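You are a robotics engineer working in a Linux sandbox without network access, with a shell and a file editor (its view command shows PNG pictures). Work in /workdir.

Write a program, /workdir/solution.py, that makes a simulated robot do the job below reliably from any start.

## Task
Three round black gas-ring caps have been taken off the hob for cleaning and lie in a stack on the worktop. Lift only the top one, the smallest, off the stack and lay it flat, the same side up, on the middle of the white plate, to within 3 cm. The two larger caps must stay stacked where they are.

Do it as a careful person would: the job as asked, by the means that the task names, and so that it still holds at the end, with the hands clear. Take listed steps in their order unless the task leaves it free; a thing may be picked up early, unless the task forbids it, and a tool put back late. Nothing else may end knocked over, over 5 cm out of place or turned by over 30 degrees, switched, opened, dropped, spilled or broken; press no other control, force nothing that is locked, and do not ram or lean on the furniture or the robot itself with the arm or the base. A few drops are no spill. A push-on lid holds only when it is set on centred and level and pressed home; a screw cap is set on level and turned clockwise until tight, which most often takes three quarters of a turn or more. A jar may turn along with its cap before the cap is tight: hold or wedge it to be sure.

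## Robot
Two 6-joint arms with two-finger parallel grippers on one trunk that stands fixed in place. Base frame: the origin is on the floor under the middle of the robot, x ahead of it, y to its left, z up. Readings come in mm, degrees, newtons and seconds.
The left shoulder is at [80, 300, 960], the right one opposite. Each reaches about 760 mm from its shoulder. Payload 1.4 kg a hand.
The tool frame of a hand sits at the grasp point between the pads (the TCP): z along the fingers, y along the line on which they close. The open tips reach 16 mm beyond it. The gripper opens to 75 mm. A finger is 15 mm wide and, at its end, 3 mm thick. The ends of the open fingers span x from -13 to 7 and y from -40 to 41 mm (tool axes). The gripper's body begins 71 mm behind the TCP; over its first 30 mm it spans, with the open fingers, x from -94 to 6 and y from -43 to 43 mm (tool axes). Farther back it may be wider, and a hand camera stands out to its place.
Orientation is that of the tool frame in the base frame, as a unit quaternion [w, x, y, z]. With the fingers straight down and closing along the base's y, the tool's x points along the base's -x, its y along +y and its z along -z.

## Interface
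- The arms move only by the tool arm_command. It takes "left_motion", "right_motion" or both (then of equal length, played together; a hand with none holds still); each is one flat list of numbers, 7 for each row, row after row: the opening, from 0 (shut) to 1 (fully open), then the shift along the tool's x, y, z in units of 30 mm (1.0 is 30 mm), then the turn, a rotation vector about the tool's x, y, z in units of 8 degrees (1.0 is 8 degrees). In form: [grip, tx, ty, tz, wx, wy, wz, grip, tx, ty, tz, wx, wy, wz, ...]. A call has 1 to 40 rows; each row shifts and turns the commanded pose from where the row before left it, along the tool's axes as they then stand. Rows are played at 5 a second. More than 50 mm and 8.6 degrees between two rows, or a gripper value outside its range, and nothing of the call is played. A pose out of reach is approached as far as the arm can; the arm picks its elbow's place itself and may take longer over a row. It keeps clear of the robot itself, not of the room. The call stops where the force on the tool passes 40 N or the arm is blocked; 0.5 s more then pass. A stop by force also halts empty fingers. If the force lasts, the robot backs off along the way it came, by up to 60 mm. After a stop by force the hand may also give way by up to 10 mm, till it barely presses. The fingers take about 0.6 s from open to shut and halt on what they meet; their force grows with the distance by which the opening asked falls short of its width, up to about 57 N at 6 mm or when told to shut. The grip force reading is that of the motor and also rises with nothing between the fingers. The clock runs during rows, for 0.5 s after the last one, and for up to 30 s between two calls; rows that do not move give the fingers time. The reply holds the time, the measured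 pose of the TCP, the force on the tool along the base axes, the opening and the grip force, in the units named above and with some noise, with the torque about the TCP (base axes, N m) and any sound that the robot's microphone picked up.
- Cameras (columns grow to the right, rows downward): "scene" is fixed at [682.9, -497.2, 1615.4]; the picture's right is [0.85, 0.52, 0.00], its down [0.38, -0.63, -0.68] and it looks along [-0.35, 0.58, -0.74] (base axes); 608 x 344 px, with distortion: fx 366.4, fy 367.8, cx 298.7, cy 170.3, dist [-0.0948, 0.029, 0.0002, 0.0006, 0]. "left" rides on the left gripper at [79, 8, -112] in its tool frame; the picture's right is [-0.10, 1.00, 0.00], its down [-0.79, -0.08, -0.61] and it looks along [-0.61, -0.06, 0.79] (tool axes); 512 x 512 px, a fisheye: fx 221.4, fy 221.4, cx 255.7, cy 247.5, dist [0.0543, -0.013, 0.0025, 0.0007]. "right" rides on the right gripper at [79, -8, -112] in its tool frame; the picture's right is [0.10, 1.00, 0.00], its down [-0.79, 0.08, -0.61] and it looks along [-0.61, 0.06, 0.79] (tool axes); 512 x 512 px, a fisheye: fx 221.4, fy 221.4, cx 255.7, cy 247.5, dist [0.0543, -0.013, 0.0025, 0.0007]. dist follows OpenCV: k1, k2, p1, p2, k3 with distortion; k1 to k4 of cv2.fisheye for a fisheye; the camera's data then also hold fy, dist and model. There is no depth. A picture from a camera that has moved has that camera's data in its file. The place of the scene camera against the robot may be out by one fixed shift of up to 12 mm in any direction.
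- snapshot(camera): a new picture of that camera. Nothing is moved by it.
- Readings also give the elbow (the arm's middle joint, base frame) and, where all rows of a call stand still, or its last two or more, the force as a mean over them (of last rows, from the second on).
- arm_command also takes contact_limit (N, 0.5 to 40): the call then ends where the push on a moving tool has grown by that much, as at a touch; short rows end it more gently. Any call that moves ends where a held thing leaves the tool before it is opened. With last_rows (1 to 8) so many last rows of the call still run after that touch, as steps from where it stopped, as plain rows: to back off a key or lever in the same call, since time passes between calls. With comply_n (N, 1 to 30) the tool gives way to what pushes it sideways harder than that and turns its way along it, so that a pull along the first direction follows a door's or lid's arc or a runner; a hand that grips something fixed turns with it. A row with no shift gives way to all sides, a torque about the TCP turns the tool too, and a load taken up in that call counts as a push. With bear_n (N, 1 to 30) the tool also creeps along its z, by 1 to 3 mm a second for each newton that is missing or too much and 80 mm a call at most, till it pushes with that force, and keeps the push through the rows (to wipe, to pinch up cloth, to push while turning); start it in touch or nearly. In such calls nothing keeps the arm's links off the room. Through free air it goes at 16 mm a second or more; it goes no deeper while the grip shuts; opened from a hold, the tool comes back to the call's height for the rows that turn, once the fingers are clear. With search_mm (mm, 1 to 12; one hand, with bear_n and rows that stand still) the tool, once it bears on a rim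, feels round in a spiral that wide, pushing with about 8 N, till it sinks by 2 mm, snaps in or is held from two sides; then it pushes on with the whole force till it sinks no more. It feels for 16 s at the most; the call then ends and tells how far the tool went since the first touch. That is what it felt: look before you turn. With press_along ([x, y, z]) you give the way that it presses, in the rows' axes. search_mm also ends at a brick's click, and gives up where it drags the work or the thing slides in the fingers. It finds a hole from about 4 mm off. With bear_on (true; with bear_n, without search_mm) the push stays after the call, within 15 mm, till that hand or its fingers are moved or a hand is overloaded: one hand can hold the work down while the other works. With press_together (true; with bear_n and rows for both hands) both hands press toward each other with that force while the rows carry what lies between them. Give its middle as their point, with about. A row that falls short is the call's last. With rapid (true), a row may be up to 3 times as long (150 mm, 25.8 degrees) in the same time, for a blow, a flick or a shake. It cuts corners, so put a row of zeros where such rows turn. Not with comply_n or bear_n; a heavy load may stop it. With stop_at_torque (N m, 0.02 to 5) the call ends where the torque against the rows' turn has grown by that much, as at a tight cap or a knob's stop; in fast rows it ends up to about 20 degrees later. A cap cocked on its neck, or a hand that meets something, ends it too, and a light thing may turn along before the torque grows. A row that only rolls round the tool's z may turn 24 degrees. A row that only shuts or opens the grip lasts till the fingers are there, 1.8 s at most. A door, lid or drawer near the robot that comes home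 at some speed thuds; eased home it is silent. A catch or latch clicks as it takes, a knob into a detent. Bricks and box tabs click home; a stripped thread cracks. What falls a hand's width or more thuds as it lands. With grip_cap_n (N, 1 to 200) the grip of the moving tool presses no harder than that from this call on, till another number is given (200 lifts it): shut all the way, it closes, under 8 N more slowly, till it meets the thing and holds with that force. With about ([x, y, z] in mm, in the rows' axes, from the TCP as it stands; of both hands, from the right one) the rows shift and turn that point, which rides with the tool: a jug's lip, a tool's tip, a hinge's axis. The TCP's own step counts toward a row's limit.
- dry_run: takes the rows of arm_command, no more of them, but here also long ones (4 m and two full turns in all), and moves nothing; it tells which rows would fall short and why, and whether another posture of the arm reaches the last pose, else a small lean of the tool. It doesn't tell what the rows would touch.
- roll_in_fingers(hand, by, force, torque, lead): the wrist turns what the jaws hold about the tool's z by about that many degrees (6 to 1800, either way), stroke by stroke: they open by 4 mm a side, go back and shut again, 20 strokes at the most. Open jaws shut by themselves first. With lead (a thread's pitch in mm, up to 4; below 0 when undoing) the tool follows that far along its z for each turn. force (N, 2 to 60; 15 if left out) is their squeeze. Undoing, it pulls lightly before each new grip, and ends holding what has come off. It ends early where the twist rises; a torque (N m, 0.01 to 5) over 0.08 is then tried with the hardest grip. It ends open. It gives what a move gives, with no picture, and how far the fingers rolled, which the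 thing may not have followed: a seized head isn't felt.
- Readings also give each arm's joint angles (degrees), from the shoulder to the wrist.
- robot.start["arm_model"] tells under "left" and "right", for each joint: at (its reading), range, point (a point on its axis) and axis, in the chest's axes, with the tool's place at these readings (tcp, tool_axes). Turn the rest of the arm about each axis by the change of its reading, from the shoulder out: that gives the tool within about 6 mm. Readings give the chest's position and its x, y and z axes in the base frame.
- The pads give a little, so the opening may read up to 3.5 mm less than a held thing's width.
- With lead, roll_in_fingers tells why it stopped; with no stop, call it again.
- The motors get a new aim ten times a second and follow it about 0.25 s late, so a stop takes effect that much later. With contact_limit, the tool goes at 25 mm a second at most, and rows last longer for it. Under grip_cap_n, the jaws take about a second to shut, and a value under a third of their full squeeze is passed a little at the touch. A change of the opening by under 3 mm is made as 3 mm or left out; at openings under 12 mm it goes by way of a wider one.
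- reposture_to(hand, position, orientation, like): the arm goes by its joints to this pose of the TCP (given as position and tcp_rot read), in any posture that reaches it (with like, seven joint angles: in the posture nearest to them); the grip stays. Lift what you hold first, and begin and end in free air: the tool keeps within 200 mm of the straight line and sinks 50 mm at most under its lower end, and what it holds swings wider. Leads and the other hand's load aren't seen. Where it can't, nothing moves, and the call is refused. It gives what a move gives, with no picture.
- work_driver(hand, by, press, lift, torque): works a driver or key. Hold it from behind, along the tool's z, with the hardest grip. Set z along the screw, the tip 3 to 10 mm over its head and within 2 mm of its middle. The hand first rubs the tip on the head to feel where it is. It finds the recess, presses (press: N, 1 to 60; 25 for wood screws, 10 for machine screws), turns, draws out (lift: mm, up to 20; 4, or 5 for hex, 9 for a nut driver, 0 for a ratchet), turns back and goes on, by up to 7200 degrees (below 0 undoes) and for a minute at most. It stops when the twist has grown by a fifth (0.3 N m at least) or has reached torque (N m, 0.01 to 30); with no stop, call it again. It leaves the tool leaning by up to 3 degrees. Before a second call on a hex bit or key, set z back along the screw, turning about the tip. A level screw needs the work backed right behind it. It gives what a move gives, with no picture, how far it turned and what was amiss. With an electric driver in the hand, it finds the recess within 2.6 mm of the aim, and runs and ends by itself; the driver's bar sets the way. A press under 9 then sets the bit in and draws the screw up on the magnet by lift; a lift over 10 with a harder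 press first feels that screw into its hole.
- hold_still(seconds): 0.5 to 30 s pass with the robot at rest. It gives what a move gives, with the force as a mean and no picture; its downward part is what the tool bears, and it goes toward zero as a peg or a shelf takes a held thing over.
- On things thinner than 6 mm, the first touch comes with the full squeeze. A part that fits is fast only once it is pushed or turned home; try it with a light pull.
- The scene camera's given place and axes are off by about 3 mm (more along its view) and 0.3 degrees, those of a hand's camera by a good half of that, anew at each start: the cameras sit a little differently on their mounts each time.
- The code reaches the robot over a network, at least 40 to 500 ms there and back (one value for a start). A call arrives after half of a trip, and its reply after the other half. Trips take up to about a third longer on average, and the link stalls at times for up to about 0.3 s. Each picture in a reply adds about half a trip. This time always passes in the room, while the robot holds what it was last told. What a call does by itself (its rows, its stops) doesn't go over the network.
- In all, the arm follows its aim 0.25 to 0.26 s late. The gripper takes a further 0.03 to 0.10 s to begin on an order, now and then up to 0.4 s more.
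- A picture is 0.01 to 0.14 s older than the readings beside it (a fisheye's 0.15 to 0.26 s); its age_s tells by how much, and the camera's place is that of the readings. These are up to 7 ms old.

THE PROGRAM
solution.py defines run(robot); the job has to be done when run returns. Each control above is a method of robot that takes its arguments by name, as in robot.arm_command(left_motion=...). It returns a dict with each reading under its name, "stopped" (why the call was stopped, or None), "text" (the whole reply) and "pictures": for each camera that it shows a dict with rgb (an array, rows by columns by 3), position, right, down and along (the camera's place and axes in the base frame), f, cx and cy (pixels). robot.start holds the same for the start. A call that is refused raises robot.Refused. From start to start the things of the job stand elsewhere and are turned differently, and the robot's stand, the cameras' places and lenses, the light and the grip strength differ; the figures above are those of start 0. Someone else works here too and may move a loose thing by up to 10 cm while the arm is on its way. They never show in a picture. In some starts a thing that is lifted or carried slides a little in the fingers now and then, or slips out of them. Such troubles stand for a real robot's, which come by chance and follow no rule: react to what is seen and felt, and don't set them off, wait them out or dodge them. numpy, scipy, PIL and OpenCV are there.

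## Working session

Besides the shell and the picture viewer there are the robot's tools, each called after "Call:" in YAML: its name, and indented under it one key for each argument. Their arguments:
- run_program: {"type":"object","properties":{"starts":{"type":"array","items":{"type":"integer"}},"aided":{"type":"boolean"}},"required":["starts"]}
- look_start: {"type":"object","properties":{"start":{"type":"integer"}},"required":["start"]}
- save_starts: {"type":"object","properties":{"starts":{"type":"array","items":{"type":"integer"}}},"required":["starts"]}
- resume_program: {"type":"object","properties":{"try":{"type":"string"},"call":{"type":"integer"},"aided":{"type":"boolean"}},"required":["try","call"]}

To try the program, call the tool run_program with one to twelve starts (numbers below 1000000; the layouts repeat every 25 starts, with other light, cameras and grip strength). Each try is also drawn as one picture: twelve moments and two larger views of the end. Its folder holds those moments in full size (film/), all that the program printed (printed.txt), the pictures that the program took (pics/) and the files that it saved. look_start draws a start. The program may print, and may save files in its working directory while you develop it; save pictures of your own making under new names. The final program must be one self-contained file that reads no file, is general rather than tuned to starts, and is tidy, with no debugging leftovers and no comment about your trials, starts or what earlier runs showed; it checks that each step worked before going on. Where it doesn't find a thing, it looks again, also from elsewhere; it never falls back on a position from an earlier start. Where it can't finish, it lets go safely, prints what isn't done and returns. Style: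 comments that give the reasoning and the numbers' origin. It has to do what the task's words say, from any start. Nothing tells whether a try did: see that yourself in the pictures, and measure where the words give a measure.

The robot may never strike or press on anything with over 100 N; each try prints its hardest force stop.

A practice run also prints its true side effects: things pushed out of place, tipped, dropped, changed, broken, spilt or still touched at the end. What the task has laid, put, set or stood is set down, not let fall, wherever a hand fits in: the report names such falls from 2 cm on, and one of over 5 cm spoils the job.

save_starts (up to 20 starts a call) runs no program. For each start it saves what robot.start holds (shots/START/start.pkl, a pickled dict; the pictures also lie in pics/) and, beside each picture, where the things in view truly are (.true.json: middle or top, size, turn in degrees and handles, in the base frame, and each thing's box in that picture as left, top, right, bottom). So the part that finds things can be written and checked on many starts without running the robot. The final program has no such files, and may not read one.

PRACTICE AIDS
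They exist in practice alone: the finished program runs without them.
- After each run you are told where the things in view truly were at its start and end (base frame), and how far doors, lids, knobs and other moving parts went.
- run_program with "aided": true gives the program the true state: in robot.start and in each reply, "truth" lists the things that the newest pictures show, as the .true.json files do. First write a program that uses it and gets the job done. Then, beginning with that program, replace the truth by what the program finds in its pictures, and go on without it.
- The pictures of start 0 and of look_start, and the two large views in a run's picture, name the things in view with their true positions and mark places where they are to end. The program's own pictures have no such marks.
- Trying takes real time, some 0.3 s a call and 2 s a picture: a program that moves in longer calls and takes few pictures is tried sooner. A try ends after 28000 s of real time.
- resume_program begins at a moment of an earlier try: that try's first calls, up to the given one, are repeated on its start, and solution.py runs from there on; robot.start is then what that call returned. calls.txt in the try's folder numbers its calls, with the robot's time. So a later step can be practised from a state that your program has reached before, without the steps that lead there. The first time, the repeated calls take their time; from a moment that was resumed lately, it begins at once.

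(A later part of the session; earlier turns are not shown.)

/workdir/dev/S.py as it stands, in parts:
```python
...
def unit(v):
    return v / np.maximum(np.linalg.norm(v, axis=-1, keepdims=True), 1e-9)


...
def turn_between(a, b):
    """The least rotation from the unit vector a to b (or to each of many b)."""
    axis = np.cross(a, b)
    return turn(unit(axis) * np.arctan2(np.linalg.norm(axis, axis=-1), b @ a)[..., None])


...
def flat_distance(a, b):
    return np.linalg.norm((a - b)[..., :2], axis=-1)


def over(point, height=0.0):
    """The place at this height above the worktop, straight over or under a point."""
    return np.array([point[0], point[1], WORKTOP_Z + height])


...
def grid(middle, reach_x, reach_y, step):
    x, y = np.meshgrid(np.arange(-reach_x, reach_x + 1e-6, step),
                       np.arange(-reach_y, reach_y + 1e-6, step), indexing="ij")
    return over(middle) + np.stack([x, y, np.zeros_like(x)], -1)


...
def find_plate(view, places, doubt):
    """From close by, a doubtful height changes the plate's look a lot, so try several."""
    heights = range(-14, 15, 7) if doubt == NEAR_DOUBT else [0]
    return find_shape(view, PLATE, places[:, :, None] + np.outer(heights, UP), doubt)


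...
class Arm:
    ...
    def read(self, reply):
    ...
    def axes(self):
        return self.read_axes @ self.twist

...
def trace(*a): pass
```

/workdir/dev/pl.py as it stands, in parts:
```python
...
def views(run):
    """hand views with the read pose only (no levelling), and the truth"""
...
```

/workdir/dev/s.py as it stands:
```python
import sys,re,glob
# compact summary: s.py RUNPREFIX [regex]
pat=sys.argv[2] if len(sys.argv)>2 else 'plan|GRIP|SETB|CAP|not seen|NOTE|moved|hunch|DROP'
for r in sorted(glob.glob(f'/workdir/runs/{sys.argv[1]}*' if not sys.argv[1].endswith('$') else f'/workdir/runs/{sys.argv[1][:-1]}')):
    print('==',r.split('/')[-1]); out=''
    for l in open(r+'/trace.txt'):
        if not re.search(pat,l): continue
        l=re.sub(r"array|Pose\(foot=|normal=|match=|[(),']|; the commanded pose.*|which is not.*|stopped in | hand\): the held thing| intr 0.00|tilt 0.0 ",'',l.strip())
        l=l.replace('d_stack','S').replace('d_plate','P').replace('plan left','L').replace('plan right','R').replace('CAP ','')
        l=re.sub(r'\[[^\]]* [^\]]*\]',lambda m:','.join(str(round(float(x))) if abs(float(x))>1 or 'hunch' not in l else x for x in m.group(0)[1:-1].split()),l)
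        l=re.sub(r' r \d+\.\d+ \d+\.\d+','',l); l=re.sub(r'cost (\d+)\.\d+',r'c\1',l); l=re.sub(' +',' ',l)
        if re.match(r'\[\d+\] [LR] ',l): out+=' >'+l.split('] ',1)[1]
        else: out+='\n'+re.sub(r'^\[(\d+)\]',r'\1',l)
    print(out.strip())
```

Call:
run_program:
  starts: [27,28,31,32,34,48]
  aided: true

```text
start 27: the program ran to its end; ended at 92 s after 62 calls; force stops 0; side effects: none; picture: runs/015_start27/film.png
truly, at the start (base frame, mm): small burner cap middle [474.0, 50.0, 914.0], turned -90.0 degrees; side plate middle [503.0, -173.0, 910.0], turned 149.0 degrees; oven temperature dial middle [387.0, -185.0, 806.0], turned to 0.0 degrees (shut 0.0, open 260.0); oven mode dial middle [387.0, 155.0, 806.0], turned to 0.0 degrees (shut 0.0, open 270.0); large burner cap middle [474.0, 50.0, 903.0], turned -90.0 degrees; medium burner cap middle [474.0, 50.0, 908.0], turned -90.0 degrees; whisk middle [695.0, 490.0, 927.0], turned 86.0 degrees
truly, at the end (base frame, mm): small burner cap middle [501.0, -174.0, 909.0], turned -112.0 degrees; side plate middle [503.0, -173.0, 910.0], turned 149.0 degrees; oven mode dial middle [387.0, 155.0, 806.0], turned to 0.0 degrees (shut 0.0, open 270.0); large burner cap middle [474.0, 50.0, 903.0], turned -90.0 degrees; medium burner cap middle [474.0, 50.0, 908.0], turned -90.0 degrees; oven temperature dial middle [387.0, -185.0, 806.0], turned to 0.0 degrees (shut 0.0, open 260.0); front right knob middle [727.0, -135.0, 916.0], turned to 0.0 degrees (shut 0.0, open 160.0); whisk middle [695.0, 490.0, 927.0], turned 86.0 degrees
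truly, parts that move: oven temperature dial turns from 0 (shut) to 260 (open) degrees: 0 at the start, 0 to 0 on the way, 0 at the end; oven mode dial turns from 0 (shut) to 270 (open) degrees: 0 at the start, 0 to 0 on the way, 0 at the end; back left knob turns from 0 (shut) to 160 (open) degrees: 0 at the start, 0 to 0 on the way, 0 at the end; back right knob turns from 0 (shut) to 160 (open) degrees: 0 at the start, 0 to 0 on the way, 0 at the end; front left knob turns from 0 (shut) to 160 (open) degrees: 0 at the start, 0 to 0 on the way, 0 at the end; front right knob turns from 0 (shut) to 160 (open) degrees: 0 at the start, 0 to 0 on the way, 0 at the end; oven door turns from 0 (shut) to 88 (open) degrees: -0 at the start, -0 to -0 on the way, -0 at the end
Looking again: stopped in row 6 (right hand): the held thing left the tool; the commanded pose is now the measured one
Looking again: stopped in row 13 (right hand): the held thing left the tool; the commanded pose is now the measured one
The small cap lies flat on the plate, 3 mm from its middle.

start 28: the program ran to its end; ended at 77 s after 44 calls; force stops 0; side effects: none; picture: runs/015_start28/film.png
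truly, at the start (base frame, mm): small burner cap middle [520.0, 248.0, 914.0], turned -90.0 degrees; side plate middle [589.0, -83.0, 910.0], turned 2.0 degrees; oven mode dial middle [387.0, 255.0, 806.0], turned to 0.0 degrees (shut 0.0, open 270.0); large burner cap middle [520.0, 248.0, 903.0], turned -90.0 degrees; medium burner cap middle [520.0, 248.0, 908.0], turned -90.0 degrees; oven temperature dial middle [387.0, -85.0, 806.0], turned to 0.0 degrees (shut 0.0, open 260.0); top kitchen unit drawer middle [647.0, -492.0, 778.0], slid to 0.0 (shut 0.0, open 475.0); front left knob middle [727.0, 205.0, 916.0], turned to 0.0 degrees (shut 0.0, open 160.0); oven door middle [416.0, 85.0, 520.0], turned to -0.0 degrees (shut 0.0, open 88.0)
truly, at the end (base frame, mm): small burner cap middle [586.0, -79.0, 909.0], turned -124.0 degrees; side plate middle [589.0, -83.0, 910.0], turned 2.0 degrees; medium burner cap middle [519.0, 252.0, 908.0], turned -92.0 degrees; large burner cap middle [520.0, 248.0, 903.0], turned -90.0 degrees; oven temperature dial middle [387.0, -85.0, 806.0], turned to 0.0 degrees (shut 0.0, open 260.0); oven mode dial middle [387.0, 255.0, 806.0], turned to 0.0 degrees (shut 0.0, open 270.0); front left knob middle [727.0, 205.0, 916.0], turned to 0.0 degrees (shut 0.0, open 160.0); top kitchen unit drawer middle [647.0, -492.0, 778.0], slid to 0.0 (shut 0.0, open 475.0); back left knob middle [727.0, 125.0, 916.0], turned to 0.0 degrees (shut 0.0, open 160.0); whisk middle [695.0, 590.0, 927.0], turned 86.0 degrees
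truly, parts that move: oven mode dial turns from 0 (shut) to 270 (open) degrees: 0 at the start, 0 to 0 on the way, 0 at the end; oven temperature dial turns from 0 (shut) to 260 (open) degrees: 0 at the start, 0 to 0 on the way, 0 at the end; top kitchen unit drawer slides from 0 (shut) to 475 (open) mm: 0 at the start, 0 to 0 on the way, 0 at the end; front left knob turns from 0 (shut) to 160 (open) degrees: 0 at the start, 0 to 0 on the way, 0 at the end; oven door turns from 0 (shut) to 88 (open) degrees: -0 at the start, -0 to -0 on the way, -0 at the end; back left knob turns from 0 (shut) to 160 (open) degrees: 0 at the start, 0 to 0 on the way, 0 at the end; back right knob turns from 0 (shut) to 160 (open) degrees: 0 at the start, 0 to 0 on the way, 0 at the end; front right knob turns from 0 (shut) to 160 (open) degrees: 0 at the start, 0 to 0 on the way, 0 at the end
Looking again: stopped in row 8 (left hand): the held thing left the tool; the commanded pose is now the measured one
The small cap lies flat on the plate, 6 mm from its middle.

start 31: the program ran to its end; ended at 53 s after 30 calls; force stops 0; side effects: none; picture: runs/015_start31/film.png
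truly, at the start (base frame, mm): small burner cap middle [520.0, 272.0, 914.0], turned -90.0 degrees; side plate middle [573.0, -87.0, 910.0], turned -73.0 degrees; oven mode dial middle [387.0, 205.0, 806.0], turned to 0.0 degrees (shut 0.0, open 270.0); oven temperature dial middle [387.0, -135.0, 806.0], turned to 0.0 degrees (shut 0.0, open 260.0); large burner cap middle [520.0, 272.0, 903.0], turned -90.0 degrees; medium burner cap middle [520.0, 272.0, 908.0], turned -90.0 degrees; top kitchen unit drawer middle [647.0, -542.0, 778.0], slid to 0.0 (shut 0.0, open 475.0); whisk middle [695.0, 540.0, 927.0], turned 86.0 degrees; front left knob middle [727.0, 155.0, 916.0], turned to 0.0 degrees (shut 0.0, open 160.0)
truly, at the end (base frame, mm): small burner cap middle [571.0, -84.0, 909.0], turned -124.0 degrees; side plate middle [573.0, -87.0, 910.0], turned -73.0 degrees; oven temperature dial middle [387.0, -135.0, 806.0], turned to 0.0 degrees (shut 0.0, open 260.0); medium burner cap middle [520.0, 272.0, 908.0], turned -90.0 degrees; large burner cap middle [520.0, 272.0, 903.0], turned -90.0 degrees; oven mode dial middle [387.0, 205.0, 806.0], turned to 0.0 degrees (shut 0.0, open 270.0); front left knob middle [727.0, 155.0, 916.0], turned to 0.0 degrees (shut 0.0, open 160.0); whisk middle [695.0, 540.0, 927.0], turned 86.0 degrees; top kitchen unit drawer middle [647.0, -542.0, 778.0], slid to 0.0 (shut 0.0, open 475.0); back left knob middle [727.0, 75.0, 916.0], turned to 0.0 degrees (shut 0.0, open 160.0)
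truly, parts that move: oven mode dial turns from 0 (shut) to 270 (open) degrees: 0 at the start, 0 to 0 on the way, 0 at the end; oven temperature dial turns from 0 (shut) to 260 (open) degrees: 0 at the start, 0 to 0 on the way, 0 at the end; top kitchen unit drawer slides from 0 (shut) to 475 (open) mm: 0 at the start, 0 to 0 on the way, 0 at the end; front left knob turns from 0 (shut) to 160 (open) degrees: 0 at the start, 0 to 0 on the way, 0 at the end; back left knob turns from 0 (shut) to 160 (open) degrees: 0 at the start, 0 to 0 on the way, 0 at the end; back right knob turns from 0 (shut) to 160 (open) degrees: 0 at the start, 0 to 0 on the way, 0 at the end; front right knob turns from 0 (shut) to 160 (open) degrees: 0 at the start, 0 to 0 on the way, 0 at the end; oven door turns from 0 (shut) to 88 (open) degrees: -0 at the start, -0 to -0 on the way, -0 at the end
The small cap lies flat on the plate, 6 mm from its middle.

start 32: the program ran to its end; ended at 46 s after 26 calls; force stops 0; side effects: none; picture: runs/015_start32/film.png
truly, at the start (base frame, mm): small burner cap middle [520.0, 34.0, 914.0], turned -90.0 degrees; side plate middle [502.0, -184.0, 910.0], turned 176.0 degrees; oven mode dial middle [387.0, 255.0, 806.0], turned to 0.0 degrees (shut 0.0, open 270.0); oven temperature dial middle [387.0, -85.0, 806.0], turned to 0.0 degrees (shut 0.0, open 260.0); large burner cap middle [520.0, 34.0, 903.0], turned -90.0 degrees; medium burner cap middle [520.0, 34.0, 908.0], turned -90.0 degrees; top kitchen unit drawer middle [647.0, -492.0, 778.0], slid to 0.0 (shut 0.0, open 475.0); front left knob middle [727.0, 205.0, 916.0], turned to 0.0 degrees (shut 0.0, open 160.0); oven door middle [416.0, 85.0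, 520.0], turned to -0.0 degrees (shut 0.0, open 88.0)
truly, at the end (base frame, mm): small burner cap middle [499.0, -184.0, 909.0], turned -112.0 degrees; side plate middle [502.0, -184.0, 910.0], turned 177.0 degrees; oven mode dial middle [387.0, 255.0, 806.0], turned to 0.0 degrees (shut 0.0, open 270.0); large burner cap middle [520.0, 34.0, 903.0], turned -90.0 degrees; medium burner cap middle [520.0, 34.0, 908.0], turned -90.0 degrees; oven temperature dial middle [387.0, -85.0, 806.0], turned to 0.0 degrees (shut 0.0, open 260.0); front left knob middle [727.0, 205.0, 916.0], turned to 0.0 degrees (shut 0.0, open 160.0); oven door middle [416.0, 85.0, 520.0], turned to -0.0 degrees (shut 0.0, open 88.0)
truly, parts that move: oven mode dial turns from 0 (shut) to 270 (open) degrees: 0 at the start, 0 to 0 on the way, 0 at the end; oven temperature dial turns from 0 (shut) to 260 (open) degrees: 0 at the start, 0 to 0 on the way, 0 at the end; top kitchen unit drawer slides from 0 (shut) to 475 (open) mm: 0 at the start, 0 to 0 on the way, 0 at the end; front left knob turns from 0 (shut) to 160 (open) degrees: 0 at the start, 0 to 0 on the way, 0 at the end; oven door turns from 0 (shut) to 88 (open) degrees: -0 at the start, -0 to -0 on the way, -0 at the end; back right knob turns from 0 (shut) to 160 (open) degrees: 0 at the start, 0 to 0 on the way, 0 at the end; front right knob turns from 0 (shut) to 160 (open) degrees: 0 at the start, 0 to 0 on the way, 0 at the end; back left knob turns from 0 (shut) to 160 (open) degrees: 0 at the start, 0 to 0 on the way, 0 at the end
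The small cap lies flat on the plate, 4 mm from its middle.

start 34: the program ran to its end; ended at 64 s after 38 calls; force stops 0; side effects: none; picture: runs/015_start34/film.png
truly, at the start (base frame, mm): small burner cap middle [470.0, -84.0, 914.0], turned -90.0 degrees; side plate middle [462.0, -386.0, 910.0], turned -117.0 degrees; oven temperature dial middle [337.0, -185.0, 806.0], turned to 0.0 degrees (shut 0.0, open 260.0); oven mode dial middle [337.0, 155.0, 806.0], turned to 0.0 degrees (shut 0.0, open 270.0); large burner cap middle [470.0, -84.0, 903.0], turned -90.0 degrees; medium burner cap middle [470.0, -84.0, 908.0], turned -90.0 degrees; whisk middle [645.0, 490.0, 927.0], turned 86.0 degrees; front right knob middle [677.0, -135.0, 916.0], turned to 0.0 degrees (shut 0.0, open 160.0); front left knob middle [677.0, 105.0, 916.0], turned to 0.0 degrees (shut 0.0, open 160.0); top kitchen unit drawer middle [597.0, -592.0, 778.0], slid to 0.0 (shut 0.0, open 475.0); back right knob middle [677.0, -55.0, 916.0], turned to 0.0 degrees (shut 0.0, open 160.0)
truly, at the end (base frame, mm): small burner cap middle [459.0, -385.0, 909.0], turned -132.0 degrees; side plate middle [462.0, -386.0, 910.0], turned -117.0 degrees; medium burner cap middle [470.0, -84.0, 908.0], turned -90.0 degrees; large burner cap middle [470.0, -84.0, 903.0], turned -90.0 degrees; oven temperature dial middle [337.0, -185.0, 806.0], turned to 0.0 degrees (shut 0.0, open 260.0); oven mode dial middle [337.0, 155.0, 806.0], turned to 0.0 degrees (shut 0.0, open 270.0); whisk middle [645.0, 490.0, 927.0], turned 86.0 degrees; front right knob middle [677.0, -135.0, 916.0], turned to 0.0 degrees (shut 0.0, open 160.0); front left knob middle [677.0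, 105.0, 916.0], turned to 0.0 degrees (shut 0.0, open 160.0); measuring jug middle [775.0, 385.0, 972.0], turned 60.0 degrees; back right knob middle [677.0, -55.0, 916.0], turned to 0.0 degrees (shut 0.0, open 160.0); back left knob middle [677.0, 25.0, 916.0], turned to 0.0 degrees (shut 0.0, open 160.0)
truly, parts that move: oven temperature dial turns from 0 (shut) to 260 (open) degrees: 0 at the start, 0 to 0 on the way, 0 at the end; oven mode dial turns from 0 (shut) to 270 (open) degrees: 0 at the start, 0 to 0 on the way, 0 at the end; front right knob turns from 0 (shut) to 160 (open) degrees: 0 at the start, 0 to 0 on the way, 0 at the end; front left knob turns from 0 (shut) to 160 (open) degrees: 0 at the start, 0 to 0 on the way, 0 at the end; top kitchen unit drawer slides from 0 (shut) to 475 (open) mm: 0 at the start, 0 to 0 on the way, 0 at the end; back right knob turns from 0 (shut) to 160 (open) degrees: 0 at the start, 0 to 0 on the way, 0 at the end; back left knob turns from 0 (shut) to 160 (open) degrees: 0 at the start, 0 to 0 on the way, 0 at the end; oven door turns from 0 (shut) to 88 (open) degrees: -0 at the start, -0 to -0 on the way, -0 at the end
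The small cap lies flat on the plate, 5 mm from its middle.

start 48: the program ran to its end; ended at 130 s after 94 calls; force stops 0; side effects: none; picture: runs/015_start48/film.png
truly, at the start (base frame, mm): small burner cap middle [570.0, 173.0, 914.0], turned -90.0 degrees; side plate middle [637.0, -23.0, 910.0], turned 44.0 degrees; oven mode dial middle [437.0, 205.0, 806.0], turned to 0.0 degrees (shut 0.0, open 270.0); oven temperature dial middle [437.0, -135.0, 806.0], turned to 0.0 degrees (shut 0.0, open 260.0); large burner cap middle [570.0, 173.0, 903.0], turned -90.0 degrees; medium burner cap middle [570.0, 173.0, 908.0], turned -90.0 degrees; top kitchen unit drawer middle [697.0, -542.0, 778.0], slid to 0.0 (shut 0.0, open 475.0); whisk middle [745.0, 540.0, 927.0], turned 86.0 degrees; front left knob middle [777.0, 155.0, 916.0], turned to 0.0 degrees (shut 0.0, open 160.0); front right knob middle [777.0, -85.0, 916.0], turned to 0.0 degrees (shut 0.0, open 160.0); back left knob middle [777.0, 75.0, 916.0], turned to 0.0 degrees (shut 0.0, open 160.0)
truly, at the end (base frame, mm): small burner cap middle [628.0, -23.0, 909.0], turned -103.0 degrees; side plate middle [637.0, -23.0, 910.0], turned 44.0 degrees; oven temperature dial middle [437.0, -135.0, 806.0], turned to 0.0 degrees (shut 0.0, open 260.0); medium burner cap middle [570.0, 180.0, 908.0], turned -87.0 degrees; large burner cap middle [570.0, 173.0, 903.0], turned -90.0 degrees; oven mode dial middle [437.0, 205.0, 806.0], turned to 0.0 degrees (shut 0.0, open 270.0); top kitchen unit drawer middle [697.0, -542.0, 778.0], slid to 0.0 (shut 0.0, open 475.0); front right knob middle [777.0, -85.0, 916.0], turned to 0.0 degrees (shut 0.0, open 160.0);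 whisk middle [745.0, 540.0, 927.0], turned 86.0 degrees
truly, parts that move: oven mode dial turns from 0 (shut) to 270 (open) degrees: 0 at the start, 0 to 0 on the way, 0 at the end; oven temperature dial turns from 0 (shut) to 260 (open) degrees: 0 at the start, 0 to 0 on the way, 0 at the end; top kitchen unit drawer slides from 0 (shut) to 475 (open) mm: 0 at the start, 0 to 0 on the way, 0 at the end; front left knob turns from 0 (shut) to 160 (open) degrees: 0 at the start, 0 to 0 on the way, 0 at the end; front right knob turns from 0 (shut) to 160 (open) degrees: 0 at the start, 0 to 0 on the way, 0 at the end; back left knob turns from 0 (shut) to 160 (open) degrees: 0 at the start, 0 to 0 on the way, 0 at the end; back right knob turns from 0 (shut) to 160 (open) degrees: 0 at the start, 0 to 0 on the way, 0 at the end; oven door turns from 0 (shut) to 88 (open) degrees: -0 at the start, -0 to -0 on the way, -0 at the end
Looking again: stopped in row 7 (left hand): the held thing left the tool; the commanded pose is now the measured one
Looking again: the fingers shut to 43.5 mm, which is not the small cap's rim
Looking again: stopped in row 6 (left hand): the held thing left the tool; the commanded pose is now the measured one
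Looking again: the fingers shut to 43.2 mm, which is not the small cap's rim
The small cap lies flat on the plate, 11 mm from its middle.
```

```bash
cd /workdir && python dev/s.py 015
```

```text
== 015_start27
>R 0 38 c7
5 S 0,0,11 P -29,227,11 m 0.80 TRUE 0,0,11 -29,223,11 0 >R 0 38 cost -0.20
16 GRIP height 0.62 off -1,0,1 width 45.40
17 SETBACK row 6 right left the tool
21 S 0,0,11 P -29,226,11 m 0.82 TRUE -2,-1,11 -31,222,11 0 >R 0 43 c1
33 GRIP height 0.96 off 1,0,1 width 44.90
34 SETBACK row 13 right left the tool
37 S -9,-80,0 P -37,143,0 m 0.91 TRUE -3,-77,0 -32,146,0 0 >R 0 32 c0
40 S -2,-79,0 P -34,146,0 m 0.91 TRUE -3,-77,0 -32,146,0 0 >R 0 32 cost -0.80
52 GRIP height -0.29 off 0,0,-1 width 45.40
60 S 26,-230,6 P -3,-1,6 m 0.97 TRUE 27,-224,6 -2,-1,6 0
== 015_start28
>L 0 48 c14
5 S 0,0,11 P -58,331,11 m 0.75 TRUE 0,0,11 -69,331,11 0 >L 0 48 c5
16 GRIP height 1.39 off 1,0,1 width 45.20
17 SETBACK row 8 left left the tool
21 S 2,-4,11 P -57,326,11 m 0.75 TRUE 2,-2,11 -67,329,11 0 >L 0 52 c6
32 GRIP height 0.53 off 0,1,1 width 45.20
40 S 61,-332,6 P -4,4,6 m 0.89 TRUE 66,-327,6 -3,4,6 0
== 015_start31
>L 0 48 c13
5 S 0,0,11 P -52,361,11 m 0.90 TRUE 0,0,11 -53,359,11 0 >L 0 48 c5
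17 GRIP height 0.41 off 1,-2,0 width 45.30
26 S 46,-361,6 P -4,4,6 m 0.96 TRUE 51,-356,6 -2,3,6 0
== 015_start32
>R 0 43 c7
5 S 0,0,11 P 23,221,11 m 0.84 TRUE 0,0,11 18,218,11 0 >R 0 43 c0
16 GRIP height 0.36 off -1,0,0 width 45.70
24 S -23,-220,6 P -4,0,6 m 0.97 TRUE -21,-218,6 -3,0,6 0
== 015_start34
>R 0 25 c0
16 S 0,0,11 P 1,316,11 m 0.75 TRUE 0,0,11 8,302,11 0 >R 0 25 cost -1.50
28 GRIP height -1.07 off -1,1,-1 width 45.40
36 S -7,-324,6 P -4,2,6 m 0.96 TRUE -11,-301,6 -3,1,6 0
== 015_start48
>L 0 48 c14
5 S 0,0,11 P -50,201,11 m 0.90 TRUE 0,0,11 -67,196,11 0 >L 0 48 c6
18 GRIP height 0.91 off 1,-1,1 width 45.20
19 SETBACK row 7 left left the tool
22 S 0,0,11 P -53,202,11 m 0.89 TRUE -3,0,11 -70,196,11 0 >L 0 52 c8
33 GRIP height 0.86 off 2,-1,1 width 43.50
33 SETBACK the fingers shut to 43.5 mm 
39 S 0,0,11 P -54,202,11 m 0.90 TRUE -3,0,11 -70,196,11 0 >L 0 52 c10
50 SETBACK row 6 left left the tool
53 S -11,1,11 P -65,204,11 m 0.92 TRUE -13,2,11 -80,198,11 0 >L 20 52 c10
66 GRIP height 0.56 off 2,-1,1 width 43.20
66 SETBACK the fingers shut to 43.2 mm 
72 S -11,-4,11 P -61,197,11 m 0.79 TRUE -13,-3,11 -80,193,11 0 >L 0 48 c8
83 GRIP height 0.53 off -1,1,0 width 44.40
92 S 50,-198,6 P -11,3,6 m 0.90 TRUE 58,-196,6 -9,0,6 0
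```

```bash
cd /workdir && cat > dev/x.py <<'E'
import sys,glob,os,re; sys.path.insert(0,'dev')
from pl import *
for run in ('015_start48','015_start28'):
    last=None
    for i,l in enumerate(pickle.load(open(f'runs/{run}/log.pkl','rb'))):
        T={t['name']:t['centre'] for t in l['r'].get('truth',[])}
        cur=(T.get('small burner cap'),T.get('medium burner cap'))
        if all(cur) and cur!=last: print(run,i,cur); last=cur
for run in sorted(os.path.basename(p) for a in ('010','012','013','014','015') for p in glob.glob(f'runs/{a}*')):
    G={int(m[0]):(np.array(m[1].split(),float),float(m[2])) for m in re.findall(r'\[(\d+)\] GRIP height \S+ off \[(.*?)\] width (\S+)',open(f'runs/{run}/trace.txt').read())}
    pre=None
    for i,arm,v,T,rgb in views(run):
        if 'side plate' not in T or 'small burner cap' not in T: continue
        pl=S.over(T['side plate']['centre']); c=np.array(T['small burner cap']['centre']); h=S.unit(S.over(arm.axes[:,2])-S.over([0,0]))
        if not arm.holds: pre=(h,np.degrees(np.arccos(-arm.axes[2,2])),S.flat_distance(c,np.array(T['large burner cap']['centre']))); continue
        if S.flat_distance(arm.tip,pl)>30: continue
        p=S.find_plate(v,S.grid(pl,30,30,5),S.NEAR_DOUBT)
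        if not p or p.match<.75: continue
        d=S.turn_between(p.normal,S.UP)@(arm.tip-p.foot); e=c-pl-d
        g=G[max(k for k in G if k<i)]
        print(run,i,'lean %.0f from %.0f'%pre[1:],'cap-tip along %.1f side %.1f z %.1f'%(e@h,e@np.cross(S.UP,h),e[2]-2.75),'tip-cap at grip %.1f'%(g[0]@pre[0]),'sum %.1f'%(e@h+g[0]@pre[0]),'w',g[1],arm.width)
E
python dev/x.py
```

```text
015_start48 0 ([570.0, 173.0, 914.0], [570.0, 173.0, 908.0])
015_start48 18 ([570.0, 172.0, 914.0], [570.0, 173.0, 908.0])
015_start48 19 ([567.0, 173.0, 914.0], [570.0, 173.0, 908.0])
015_start48 50 ([557.0, 175.0, 914.0], [570.0, 179.0, 908.0])
015_start48 66 ([557.0, 170.0, 914.0], [570.0, 180.0, 908.0])
015_start48 83 ([557.0, 171.0, 914.0], [570.0, 180.0, 908.0])
015_start48 84 ([614.0, -28.0, 945.0], [570.0, 180.0, 908.0])
015_start48 86 ([627.0, -22.0, 914.0], [570.0, 180.0, 908.0])
015_start48 87 ([626.0, -21.0, 910.0], [570.0, 180.0, 908.0])
015_start48 88 ([627.0, -22.0, 910.0], [570.0, 180.0, 908.0])
015_start48 89 ([628.0, -22.0, 910.0], [570.0, 180.0, 908.0])
015_start48 90 ([628.0, -23.0, 909.0], [570.0, 180.0, 908.0])
015_start28 0 ([520.0, 248.0, 914.0], [520.0, 248.0, 908.0])
015_start28 17 ([522.0, 246.0, 914.0], [520.0, 248.0, 908.0])
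015_start28 32 ([521.0, 245.0, 914.0], [520.0, 252.0, 908.0])
015_start28 33 ([582.0, -71.0, 943.0], [519.0, 252.0, 908.0])
015_start28 35 ([585.0, -79.0, 913.0], [519.0, 252.0, 908.0])
015_start28 36 ([585.0, -79.0, 910.0], [519.0, 252.0, 908.0])
015_start28 37 ([586.0, -79.0, 910.0], [519.0, 252.0, 908.0])
015_start28 38 ([586.0, -79.0, 909.0], [519.0, 252.0, 908.0])
010_start0 36 lean 33 from 67 cap-tip along 0.6 side 0.5 z -0.4 tip-cap at grip 0.9 sum 1.5 w 45.1 45.1
010_start19 26 lean 25 from 0 cap-tip along 1.5 side -1.4 z 1.0 tip-cap at grip -0.9 sum 0.6 w 45.6 45.6
010_start23 21 lean 50 from 0 cap-tip along -0.2 side -1.2 z 4.7 tip-cap at grip 1.1 sum 0.8 w 45.1 44.8
010_start5 45 lean 42 from 182 cap-tip along -0.2 side 0.3 z -0.6 tip-cap at grip 1.1 sum 0.9 w 45.1 44.8
012_start16 18 lean 48 from 0 cap-tip along -0.7 side 0.2 z 0.0 tip-cap at grip -0.3 sum -1.1 w 45.6 45.6
012_start18 46 lean 45 from 113 cap-tip along -1.8 side -0.5 z 1.3 tip-cap at grip -1.3 sum -3.1 w 45.4 45.3
012_start23 18 lean 54 from 0 cap-tip along -2.5 side -0.1 z 0.0 tip-cap at grip 0.6 sum -1.9 w 45.1 45.1
013_start1 111 lean 31 from 154 cap-tip along -2.5 side -0.8 z -0.2 tip-cap at grip 1.1 sum -1.4 w 45.1 45.1
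013_start13 110 lean 39 from 159 cap-tip along 1.4 side -0.0 z -1.2 tip-cap at grip -0.9 sum 0.5 w 45.2 45.2
014_start10 149 lean 44 from 134 cap-tip along 1.3 side 0.8 z 0.1 tip-cap at grip -0.8 sum 0.5 w 45.3 45.3
014_start14 140 lean 34 from 249 cap-tip along 1.4 side 0.2 z -0.4 tip-cap at grip 0.2 sum 1.6 w 45.5 45.3
015_start27 54 lean 30 from 77 cap-tip along -0.2 side 0.1 z -0.1 tip-cap at grip -0.1 sum -0.3 w 45.4 45.4
015_start28 34 lean 54 from 3 cap-tip along -4.6 side 0.4 z -0.8 tip-cap at grip 0.0 sum -4.6 w 45.2 43.8
015_start31 19 lean 49 from 0 cap-tip along -2.1 side 0.7 z 0.1 tip-cap at grip 0.8 sum -1.3 w 45.3 45.3
015_start32 18 lean 43 from 0 cap-tip along -0.2 side -0.1 z 1.2 tip-cap at grip -0.4 sum -0.7 w 45.7 45.6
015_start34 30 lean 29 from 0 cap-tip along -0.5 side -0.7 z 0.7 tip-cap at grip 0.1 sum -0.4 w 45.4 45.4
015_start48 85 lean 51 from 13 cap-tip along -4.1 side -0.6 z 0.9 tip-cap at grip -1.1 sum -5.2 w 44.4 44.1
```

```bash
cd /workdir && wc -l parts/*.py && cat dev/mk.sh && cat parts/60_job.py
```

```text
  137 parts/10_geom.py
  100 parts/20_view.py
  157 parts/30_fit.py
   75 parts/40_cap.py
  277 parts/50_arm.py
  388 parts/60_job.py
 1134 total
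#!/bin/bash
# builds dev/S.py (library) and solution.py (dev or final)
cd /workdir
{ cat parts/*.py; printf '\ndef trace(*a): pass\n'; } > dev/S.py
if [ "$1" = final ]; then cat parts/*.py | grep -v '#DEV$' > solution.py
else cat parts/*.py "$@" dev/trace.py > solution.py; fi
python -m py_compile solution.py && rm -rf __pycache__
# ---------------------------------------------------------------- the job

ROUNDS = 30                # a round is one approach, or one try at taking and laying the cap
OPENING = 53.0             # narrow, for fingers that shut on the middle cap's top drag it along
WIDE_OPENING = 58.0        # where the cap's place is less sure, and to let go
GOOD_HOLD = 44.5           # the 47 mm rim reads 45; less means a hold on its rounded edge
# More lean reaches farther, but brings the hand's camera down: it hangs 16 mm above
# the fingertips at 48 degrees, and only 6 mm at 52.
LEANS = {25: 0.0, 32: 0.7, 15: 1.0, 38: 1.3, 43: 1.8, 48: 2.3, 52: 6.0}    # with their costs
SWINGS = (0, 20, -20, 40, -40, 60, -60, 80, -80)
NEAR_ENOUGH = 24.0         # the 30 mm allowed, less the doubt in measuring it
SHORT_OF_MIDDLE = 16.0     # so much of that may be given up for lack of reach

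# How to take the cap: the arm, its hand's turn away from straight out, and its lean.
Grasp = namedtuple("Grasp", "arm swing lean")


class Thing:
    """The stack or the plate: its finder, the match above which a close look at it can
    be relied on, and where it was last seen."""

    def __init__(self, name, radius, find, sure):
        self.name, self.radius, self.find, self.sure = name, radius, find, sure
        self.middle, self.in_sight = None, False

    def gap(self, point):
        return flat_distance(point, self.middle) - self.radius

    def surroundings(self):
        """Someone may have moved it by 100 mm, and the cameras disagree by up to 40."""
        return grid(self.middle, 140, 140, 5)


class Job:
    def __init__(self, robot):
        self.robot = robot
        self.arms = [Arm(robot, "left"), Arm(robot, "right")]
        self.arm = None                # the one that is out over the worktop
        self.stack = Thing("stack of caps", LARGE_R, find_stack, 0.5)
        self.plate = Thing("plate", PLATE_R, find_plate, 0.65)
        self.cap = None                # a Pose; its match is 0 till a hand has seen it there
        self.hunches = None
        self.approaches = 0            # since the last try at taking it
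        self.laid = False              # whether it was held till it touched down
        self.failed = []               # grasps that did not work since the last good hold

    def do(self):
        self.search(self.stack)
        self.search(self.plate)
        self.cap = Pose(over(self.stack.middle, 2 * CAP_H), UP, 0)
        for _ in range(ROUNDS):
            grasp = self.plan()
            try:
                if self.is_ready(grasp):
                    self.approaches = 0
                    self.take(grasp)
                    self.carry(grasp.lean)
                    self.let_go()
                else:
                    self.approaches += 1
                    self.use(grasp.arm)
                    self.arm.move((self.viewpoint(self.cap.foot), self.axes_for(grasp), 150))
            except Setback as why:
                print("Looking again:", why)
                trace("SETBACK", why) #DEV
                self.failed.append(grasp)
                self.get_clear()
            self.look_round()
            off = flat_distance(self.cap.foot, self.plate.middle)
            if self.laid and self.cap.match and off < NEAR_ENOUGH and tilt_of(self.cap.normal) < 2 * FLAT:
                print(f"The small cap lies flat on the plate, {off:.0f} mm from its middle.")
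                return self.check_stack()
        raise Hopeless("too many tries went wrong")

    def check_stack(self):
        places = grid(self.stack.middle, 40, 40, 5)
        if not any(find_shape(view, TWO_CAPS, places, doubt) for view, doubt in self.overviews()):
            print("Not sure: the two larger caps can't be seen stacked where they were.")

    # -- going about

    def viewpoint(self, point):
        """From 80 mm above and 50 mm behind a point, the fingers hide nothing round it."""
        return self.arm.drawn_in(point, 50) + 80 * UP

    def use(self, arm):
        """Make this the working arm, with the other one out of its way."""
        if self.arm is not arm:
            self.park()
            self.arm = arm
        if arm.tip[2] < WORKTOP_Z - 10:            # it hangs in front of the worktop's edge
            arm.move((arm.drawn_in(over(arm.tip, 70), 10), arm.axes, 150))

    def park(self, inward=0.0):
        """Draw the hand back and up, to where its camera overlooks the worktop."""
        if self.arm:
            heading = -inward * np.sign(self.arm.base[1])
            place = over(self.arm.base, 170) - 330 * tool_axes(heading, 0)[:, 0]
            self.arm.move((place, tool_axes(heading, 42), 170))

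    # -- looking

    def scene(self):
        view = View(self.robot.snapshot(camera="scene")["pictures"]["scene"])
        for arm in self.arms:
            view = arm.hide_in(view)
        return view

    def overviews(self):
        """Views of the worktop from one place after another, each with its doubt."""
        yield self.scene(), SCENE_DOUBT
        for arm in sorted(self.arms, key=lambda arm: arm is not self.arm):
            self.use(arm)
            for inward in (35, 0):
                self.park(inward)
                yield arm.look(), FAR_DOUBT
            yield self.scene(), SCENE_DOUBT

    def search(self, thing):
        """Look for a thing all over the strip of worktop that the arms reach, till one view
        leaves no doubt; failing that, go by the best of them."""
        best = None
        for view, doubt in self.overviews():
            pose = thing.find(view, grid([550, 0], 170, 560, 5), doubt)
            if pose and thing.middle is not None and flat_distance(pose.foot, thing.middle) < 50:
                pose = pose._replace(match=pose.match - 0.2)    # it has just been missed there
            trace("search", thing.name, pose) #DEV
            best = best_of([best, pose])
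            if best and best.match > 0.72:
                break
        if best is None:
            raise Hopeless(f"the {thing.name} is nowhere to be seen")
        thing.middle = over(best.foot)

    def orient(self, view, point):
        """Find stack and plate anew if they are near a point, and level the hand by the
        nearer. Gives those that should have been in plain sight but were not."""
        missing, levelled = [], False
        for thing in sorted((self.stack, self.plate), key=lambda thing: thing.gap(point)):
            gap = thing.gap(point)
            least = thing.sure if gap < 30 else 0.8    # from aside, only a clear fit counts
            fits = (thing.find(view, thing.surroundings(), doubt) for doubt in self.arm.doubts() if gap < 130)
            pose = next((fit for fit in fits if fit and fit.match > least), None)
            thing.in_sight = pose is not None
            if pose is None and gap < 0:
                trace("not seen", thing.name, gap, find_shape.last) #DEV
                missing.append(thing)
            elif pose:
                thing.middle = over(pose.foot) if levelled else self.arm.level(view, pose)
                levelled = True
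        return missing

    def find_cap(self, view):
        stack, top = self.stack.middle, None
        if self.stack.in_sight:
            top = find_cap_on_stack(view, stack)
            trace("top", top.foot - stack, find_cap_on_stack.last) #DEV
            # Light from the side shifts the rim's look by up to 3 mm.
            if top.match > 0.3 and flat_distance(top.foot, stack) < 4:
                return Pose(over(stack, 2 * CAP_H), UP, top.match)
        places = grid(self.cap.foot, 129, 180, 3)
        return best_of([find_loose_cap(view, places, stack, self.plate.middle, (5, 6)),
                        top and top._replace(match=0.2 + 0.8 * top.match)], 0.55)

    def look_round(self):
        """Look from the hand at where the cap is thought to be; if it is not there,
        think of another place."""
        view = self.arm.look(calibrate=True)
        missing = self.orient(view, self.cap.foot)
        cap = None if missing else self.find_cap(view)
        note("cap", self, view, cap) #DEV
        for thing in missing:
            self.search(thing)
        if cap:
            self.cap, self.hunches = cap, None
            if self.plate.gap(cap.foot) > 30:      # has someone moved the plate meanwhile?
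                plate = self.plate.find(self.scene(), self.plate.surroundings(), SCENE_DOUBT)
                if plate and plate.match > 0.6 and flat_distance(plate.foot, self.plate.middle) > 25:
                    trace("plate moved", self.plate.middle, plate) #DEV
                    self.plate.middle = over(plate.foot)
            return
        self.hunches = self.hunches or self.other_places(self.cap.foot)
        place = missing[0].middle if missing else next(self.hunches, None)
        if place is None:
            raise Hopeless("the small cap is nowhere to be seen")
        self.cap = Pose(over(place, self.ground(place)), UP, 0)

    def other_places(self, lost_at):
        """Where else to look for the cap: where an overview shows it, and along its way."""
        for count, (view, doubt) in enumerate(self.overviews()):
            cap = find_loose_cap(view, grid(lost_at, 140, 280, 4), self.stack.middle, self.plate.middle, doubt)
            trace("hunch", cap) #DEV
            if cap:
                yield cap.foot
            if count == 0:
                for share in (0, 0.5, 1):
                    yield self.stack.middle + share * (self.plate.middle - self.stack.middle)

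    def follow_cap(self, view):
        """Measure the cap again from close by."""
        if self.stack.gap(self.cap.foot) < 5:      # the stack's outline is far clearer
            offset, shape, rest = self.cap.foot - self.stack.middle, THREE_CAPS, view
            if offset[:2].any():
                shape, rest = TWO_CAPS, blind_to(view, CAP, *self.cap[:2], margin=8)
            pose = fit_shape(rest, shape, self.stack.middle, UP, (5, 3, 1.5))
            if pose.match < self.stack.sure:
                raise Setback("the stack is not where it was")
            self.stack.middle = self.arm.level(view, pose)
            self.cap = self.cap._replace(foot=self.stack.middle + offset)
        else:
            rest = blind_to(view, TWO_CAPS, self.stack.middle)
            if self.cap.foot[2] < WORKTOP_Z + PLATE_H / 3 and self.plate.gap(self.cap.foot) > 0:
                rest = blind_to(rest, PLATE, self.plate.middle, margin=4)
            shape = CAP_ON_PLATE if self.plate.gap(self.cap.foot) < 0 else CAP
            pose = fit_shape(rest, shape, *self.cap[:2], (5, 3, 2))
            trace("follow", pose) #DEV
            if pose.match < 0.4:
                raise Setback("the cap is not where it was")
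            self.cap = pose

    # -- planning

    def ground(self, points, margin=0.0):
        """Height over the worktop of what stands under points or within a margin of them."""
        from_stack, from_plate = (flat_distance(points, t.middle) for t in (self.stack, self.plate))
        toward_rim = np.clip(PLATE_R - from_plate - 1e-6, -margin, margin)
        return np.maximum(stack_height(from_stack - margin), plate_height(from_plate + toward_rim))

    def axes_for(self, grasp):
        heading = grasp.arm.heading(self.cap.foot) + grasp.swing
        return turn_between(UP, self.cap.normal) @ tool_axes(heading, grasp.lean)

    def hindrance(self, grasp):
        """The cost of how deep fingers and camera (a 22 mm cube) would have to go into
        something, and, far less, its line of sight to the cap."""
        def depth(points):
            return max(0.0, (WORKTOP_Z + self.ground(points, 2.0) - points[:, 2]).max())

        hand = np.vstack([finger_outline(OPENING)[0], grasp.arm.camera_place + 14 * CUBE])
        hand = self.cap.foot + (hand - TIP) @ self.axes_for(grasp).T
        sight = np.linspace(self.cap.foot + CAP_H * UP, hand[-8:].mean(axis=0), 50)
        return 10 * depth(hand) + depth(sight)

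    def destination(self, arm, lean):
        """Where this arm should lay the cap, and at what cost: on the plate's middle, or
        else on a flat spot on the way there, from which the nearer arm can go on."""
        middle, reach = self.plate.middle, arm.reach(lean, 15)
        short = arm.radius(middle) - reach
        if short <= SHORT_OF_MIDDLE:   # 30 mm of spare reach covers what is not yet measured
            return arm.drawn_in(middle, max(short, 0)), (max(short + 30, 0) + max(short, 0)) / 5
        spots = np.vstack([np.linspace(self.stack.middle, middle, 40), middle + 28 * circle(24)])
        flat = (self.stack.gap(spots) > 45) & ((self.plate.gap(spots) > 45) | (flat_distance(spots, middle) < 29))
        finisher = min(self.arms, key=lambda arm: arm.radius(middle))
        costs = 9 + np.maximum(arm.radius(spots) - reach + 30, 0) / 5 + np.maximum(finisher.radius(spots) - 560, 0) / 10
        costs[~flat | (arm.radius(spots) > reach)] = 100
        return (spots[costs.argmin()] if costs.min() < 100 else None), costs.min()

    def plan(self):
        """The grasp that is clear of everything, leaves most reach and turns least."""
        options = []
        for arm, lean in itertools.product(self.arms, LEANS):
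            # Near full stretch the hand is hard to steer, so keep 50 mm in hand to pick up.
            stretch = max(arm.radius(self.cap.foot) + 50 - arm.reach(lean, 15), 0) / 2
            cost = self.destination(arm, lean)[1] + stretch + LEANS[lean] + 6 * (arm is not self.arm)
            for swing in SWINGS:
                grasp = Grasp(arm, swing, lean)
                hindrance = self.hindrance(grasp) if self.cap.match else 0
                # Each new look shifts the costs a little, so be ever less willing to change.
                habit = self.failed.count(grasp) - 1.5 * self.approaches * self.is_ready(grasp)
                if hindrance < 50 and cost < 100:
                    options.append((cost + abs(swing) / 15 + hindrance + habit, grasp))
        for cost, grasp in sorted(options, key=lambda option: option[0]):
            if grasp.arm.reaches(self.cap.foot, self.axes_for(grasp)):
                trace("plan", grasp.arm.side, grasp[1:], "cost", cost, "intr", self.hindrance(grasp), "r", grasp.arm.radius(self.cap.foot), grasp.arm.radius(self.plate.middle)) #DEV
                return grasp
        if self.cap.match:             # it may have been misjudged: look from another side
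            self.cap = Pose(self.cap.foot, UP, 0)
            self.failed.append(self.plan())
            return self.failed[-1]
        raise Hopeless("no hand can bring the small cap there")

    def is_ready(self, grasp):
        """Whether this arm has seen the cap from about where the grasp sets out."""
        return (grasp.arm is self.arm and self.cap.match > 0
                and np.linalg.norm(self.arm.tip - self.viewpoint(self.cap.foot)) < 50
                and Rotation.from_matrix(self.axes_for(grasp).T @ self.arm.axes).magnitude() < np.radians(25))

    # -- handling the cap

    def take(self, grasp):
        """Come down over the cap by eye, feel for what it lies on, and shut the fingers."""
        arm = self.arm
        askew = 0 < flat_distance(self.cap.foot, self.stack.middle) < LARGE_R
        opening = WIDE_OPENING if askew or len(self.failed) % 3 == 2 else OPENING
        arm.set_opening(opening)
        for height in (32, 14, 7, 7, 7, 7):        # at 7 mm the tips are just above the cap
            arm.move((self.cap.foot + height * UP, self.axes_for(grasp), 70 if height > 20 else 25))
            self.follow_cap(arm.look(calibrate=height > 10))
            off = arm.tip - height * UP - self.cap.foot
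            beside = abs(off @ self.axes_for(grasp)[:, 1])
            roll = np.degrees(abs(arm.axes[:, 1] @ self.cap.normal))
            trace("align", height, off, "beside", beside, "roll", roll) #DEV
            if height == 7 and beside < 1.3 and flat_distance(arm.tip, self.cap.foot) < 2 and roll < 0.7:
                break
        if beside > 2.5 or flat_distance(arm.tip, self.cap.foot) > 5:
            raise Setback("the fingers would not line up with the cap")

        # The tips touch 1 mm above the cap's underside. Where it overhangs the stack they
        # may meet nothing, and must not go so deep that they pinch the caps below.
        overhangs = 10 < flat_distance(self.cap.foot, self.stack.middle) < 40
        arm.touch(arm.tip[2] - self.cap.foot[2] - 1, 2.5 * (1 + len(self.failed) % 2) if overhangs else 7.5)
        height = arm.tip[2] - self.cap.foot[2]
        if height > 4.5:
            raise Setback("a finger came down on something")
        arm.set_opening(0)
        trace("GRIP height", height, "off", arm.tip - self.cap.foot, "width", arm.width) #DEV
        if not GOOD_HOLD - min(0.3 * len(self.failed), 2) < arm.width < 2 * SMALL_R + 2:
            raise Setback(f"the fingers shut to {arm.width:.1f} mm, which is not the small cap's rim")
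        self.failed.clear()

    def carry(self, lean):
        """Lift the cap and bring it, level and low, to just over where it is to lie."""
        arm = self.arm
        # A cap on the worktop may lie partly under the plate's brim; it comes out sideways.
        gap = self.plate.gap(self.cap.foot)
        aside = max(SMALL_R + 4 - gap, 0) * (gap > 0) * unit(over(self.cap.foot) - self.plate.middle)
        legs = [(arm.tip + aside + 8 * UP, arm.axes, 30)]
        level_axes = turn_between(self.cap.normal, UP) @ arm.axes
        for _ in range(5):
            spot = self.destination(arm, lean)[0]
            if spot is None:
                raise Setback("the plate is out of this arm's reach")
            # Over a long way the hand's height drifts by up to 10 mm, and it needs a new look.
            far = flat_distance(arm.tip, spot) > 50
            height = self.ground(np.linspace(arm.tip, spot, 60), 30).max() + (17 if far else 10)
            if WORKTOP_Z + height > arm.tip[2] + 11:
                legs.append((over(arm.tip, height), level_axes, 70))
            place = arm.drawn_in(over(spot, height), max(arm.radius(spot) - arm.reach(lean, height), 0))
            arm.move(*legs, (place, tool_axes(arm.heading(spot), lean), 170 if far else 50))
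            if not arm.holds:
                raise Setback("the cap has slipped out")
            if not far:
                return
            if self.orient(arm.look(), arm.tip):
                raise Setback("the plate is not where it was")
            trace("carry", "tip", arm.tip, "spot", spot, "w", arm.width) #DEV
            legs, level_axes = [], arm.axes
        raise Setback("the hand would not come to rest over its aim")

    def let_go(self):
        """Set down what the hand holds, open it and draw it back."""
        arm = self.arm
        if arm.grip == 0:
            drop = arm.tip[2] - WORKTOP_Z - self.ground(arm.tip, SMALL_R) - 1
            self.laid = arm.holds and arm.touch(drop, 25) and arm.holds
        floor = over(arm.tip, self.ground(arm.tip))
        if arm.grip == 0:
            self.cap = Pose(floor, UP, 0)
            arm.set_opening(min(max(OPENING, arm.width + 8), FULL_OPENING))
        if WORKTOP_Z - 10 < arm.tip[2] < WORKTOP_Z + 55:
            arm.move((arm.drawn_in(arm.tip, 2) + 10 * UP, arm.axes, 30), (self.viewpoint(floor), arm.axes, 120))

    def get_clear(self):
        """Let go after a setback, once the fingers have settled on what is left in them."""
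        for _ in range(3):
            try:
                if self.arm.holds:
                    self.arm.set_opening(0)
                self.let_go()
                return
            except Setback as why:
                print("While letting go:", why)
        raise Hopeless("the hand can't get clear")

    def finish(self):
        if self.arm:
            self.get_clear()
            self.park()


def run(robot):
    job = Job(robot)
    for step, aim in ((job.do, "the small cap has not been laid on the middle of the plate"),
                      (job.finish, "the hand has not been drawn back")):
        try:
            step()
        except (Hopeless, Setback, robot.Refused) as why:
            print(f"Not done: {aim} ({why}).")
```

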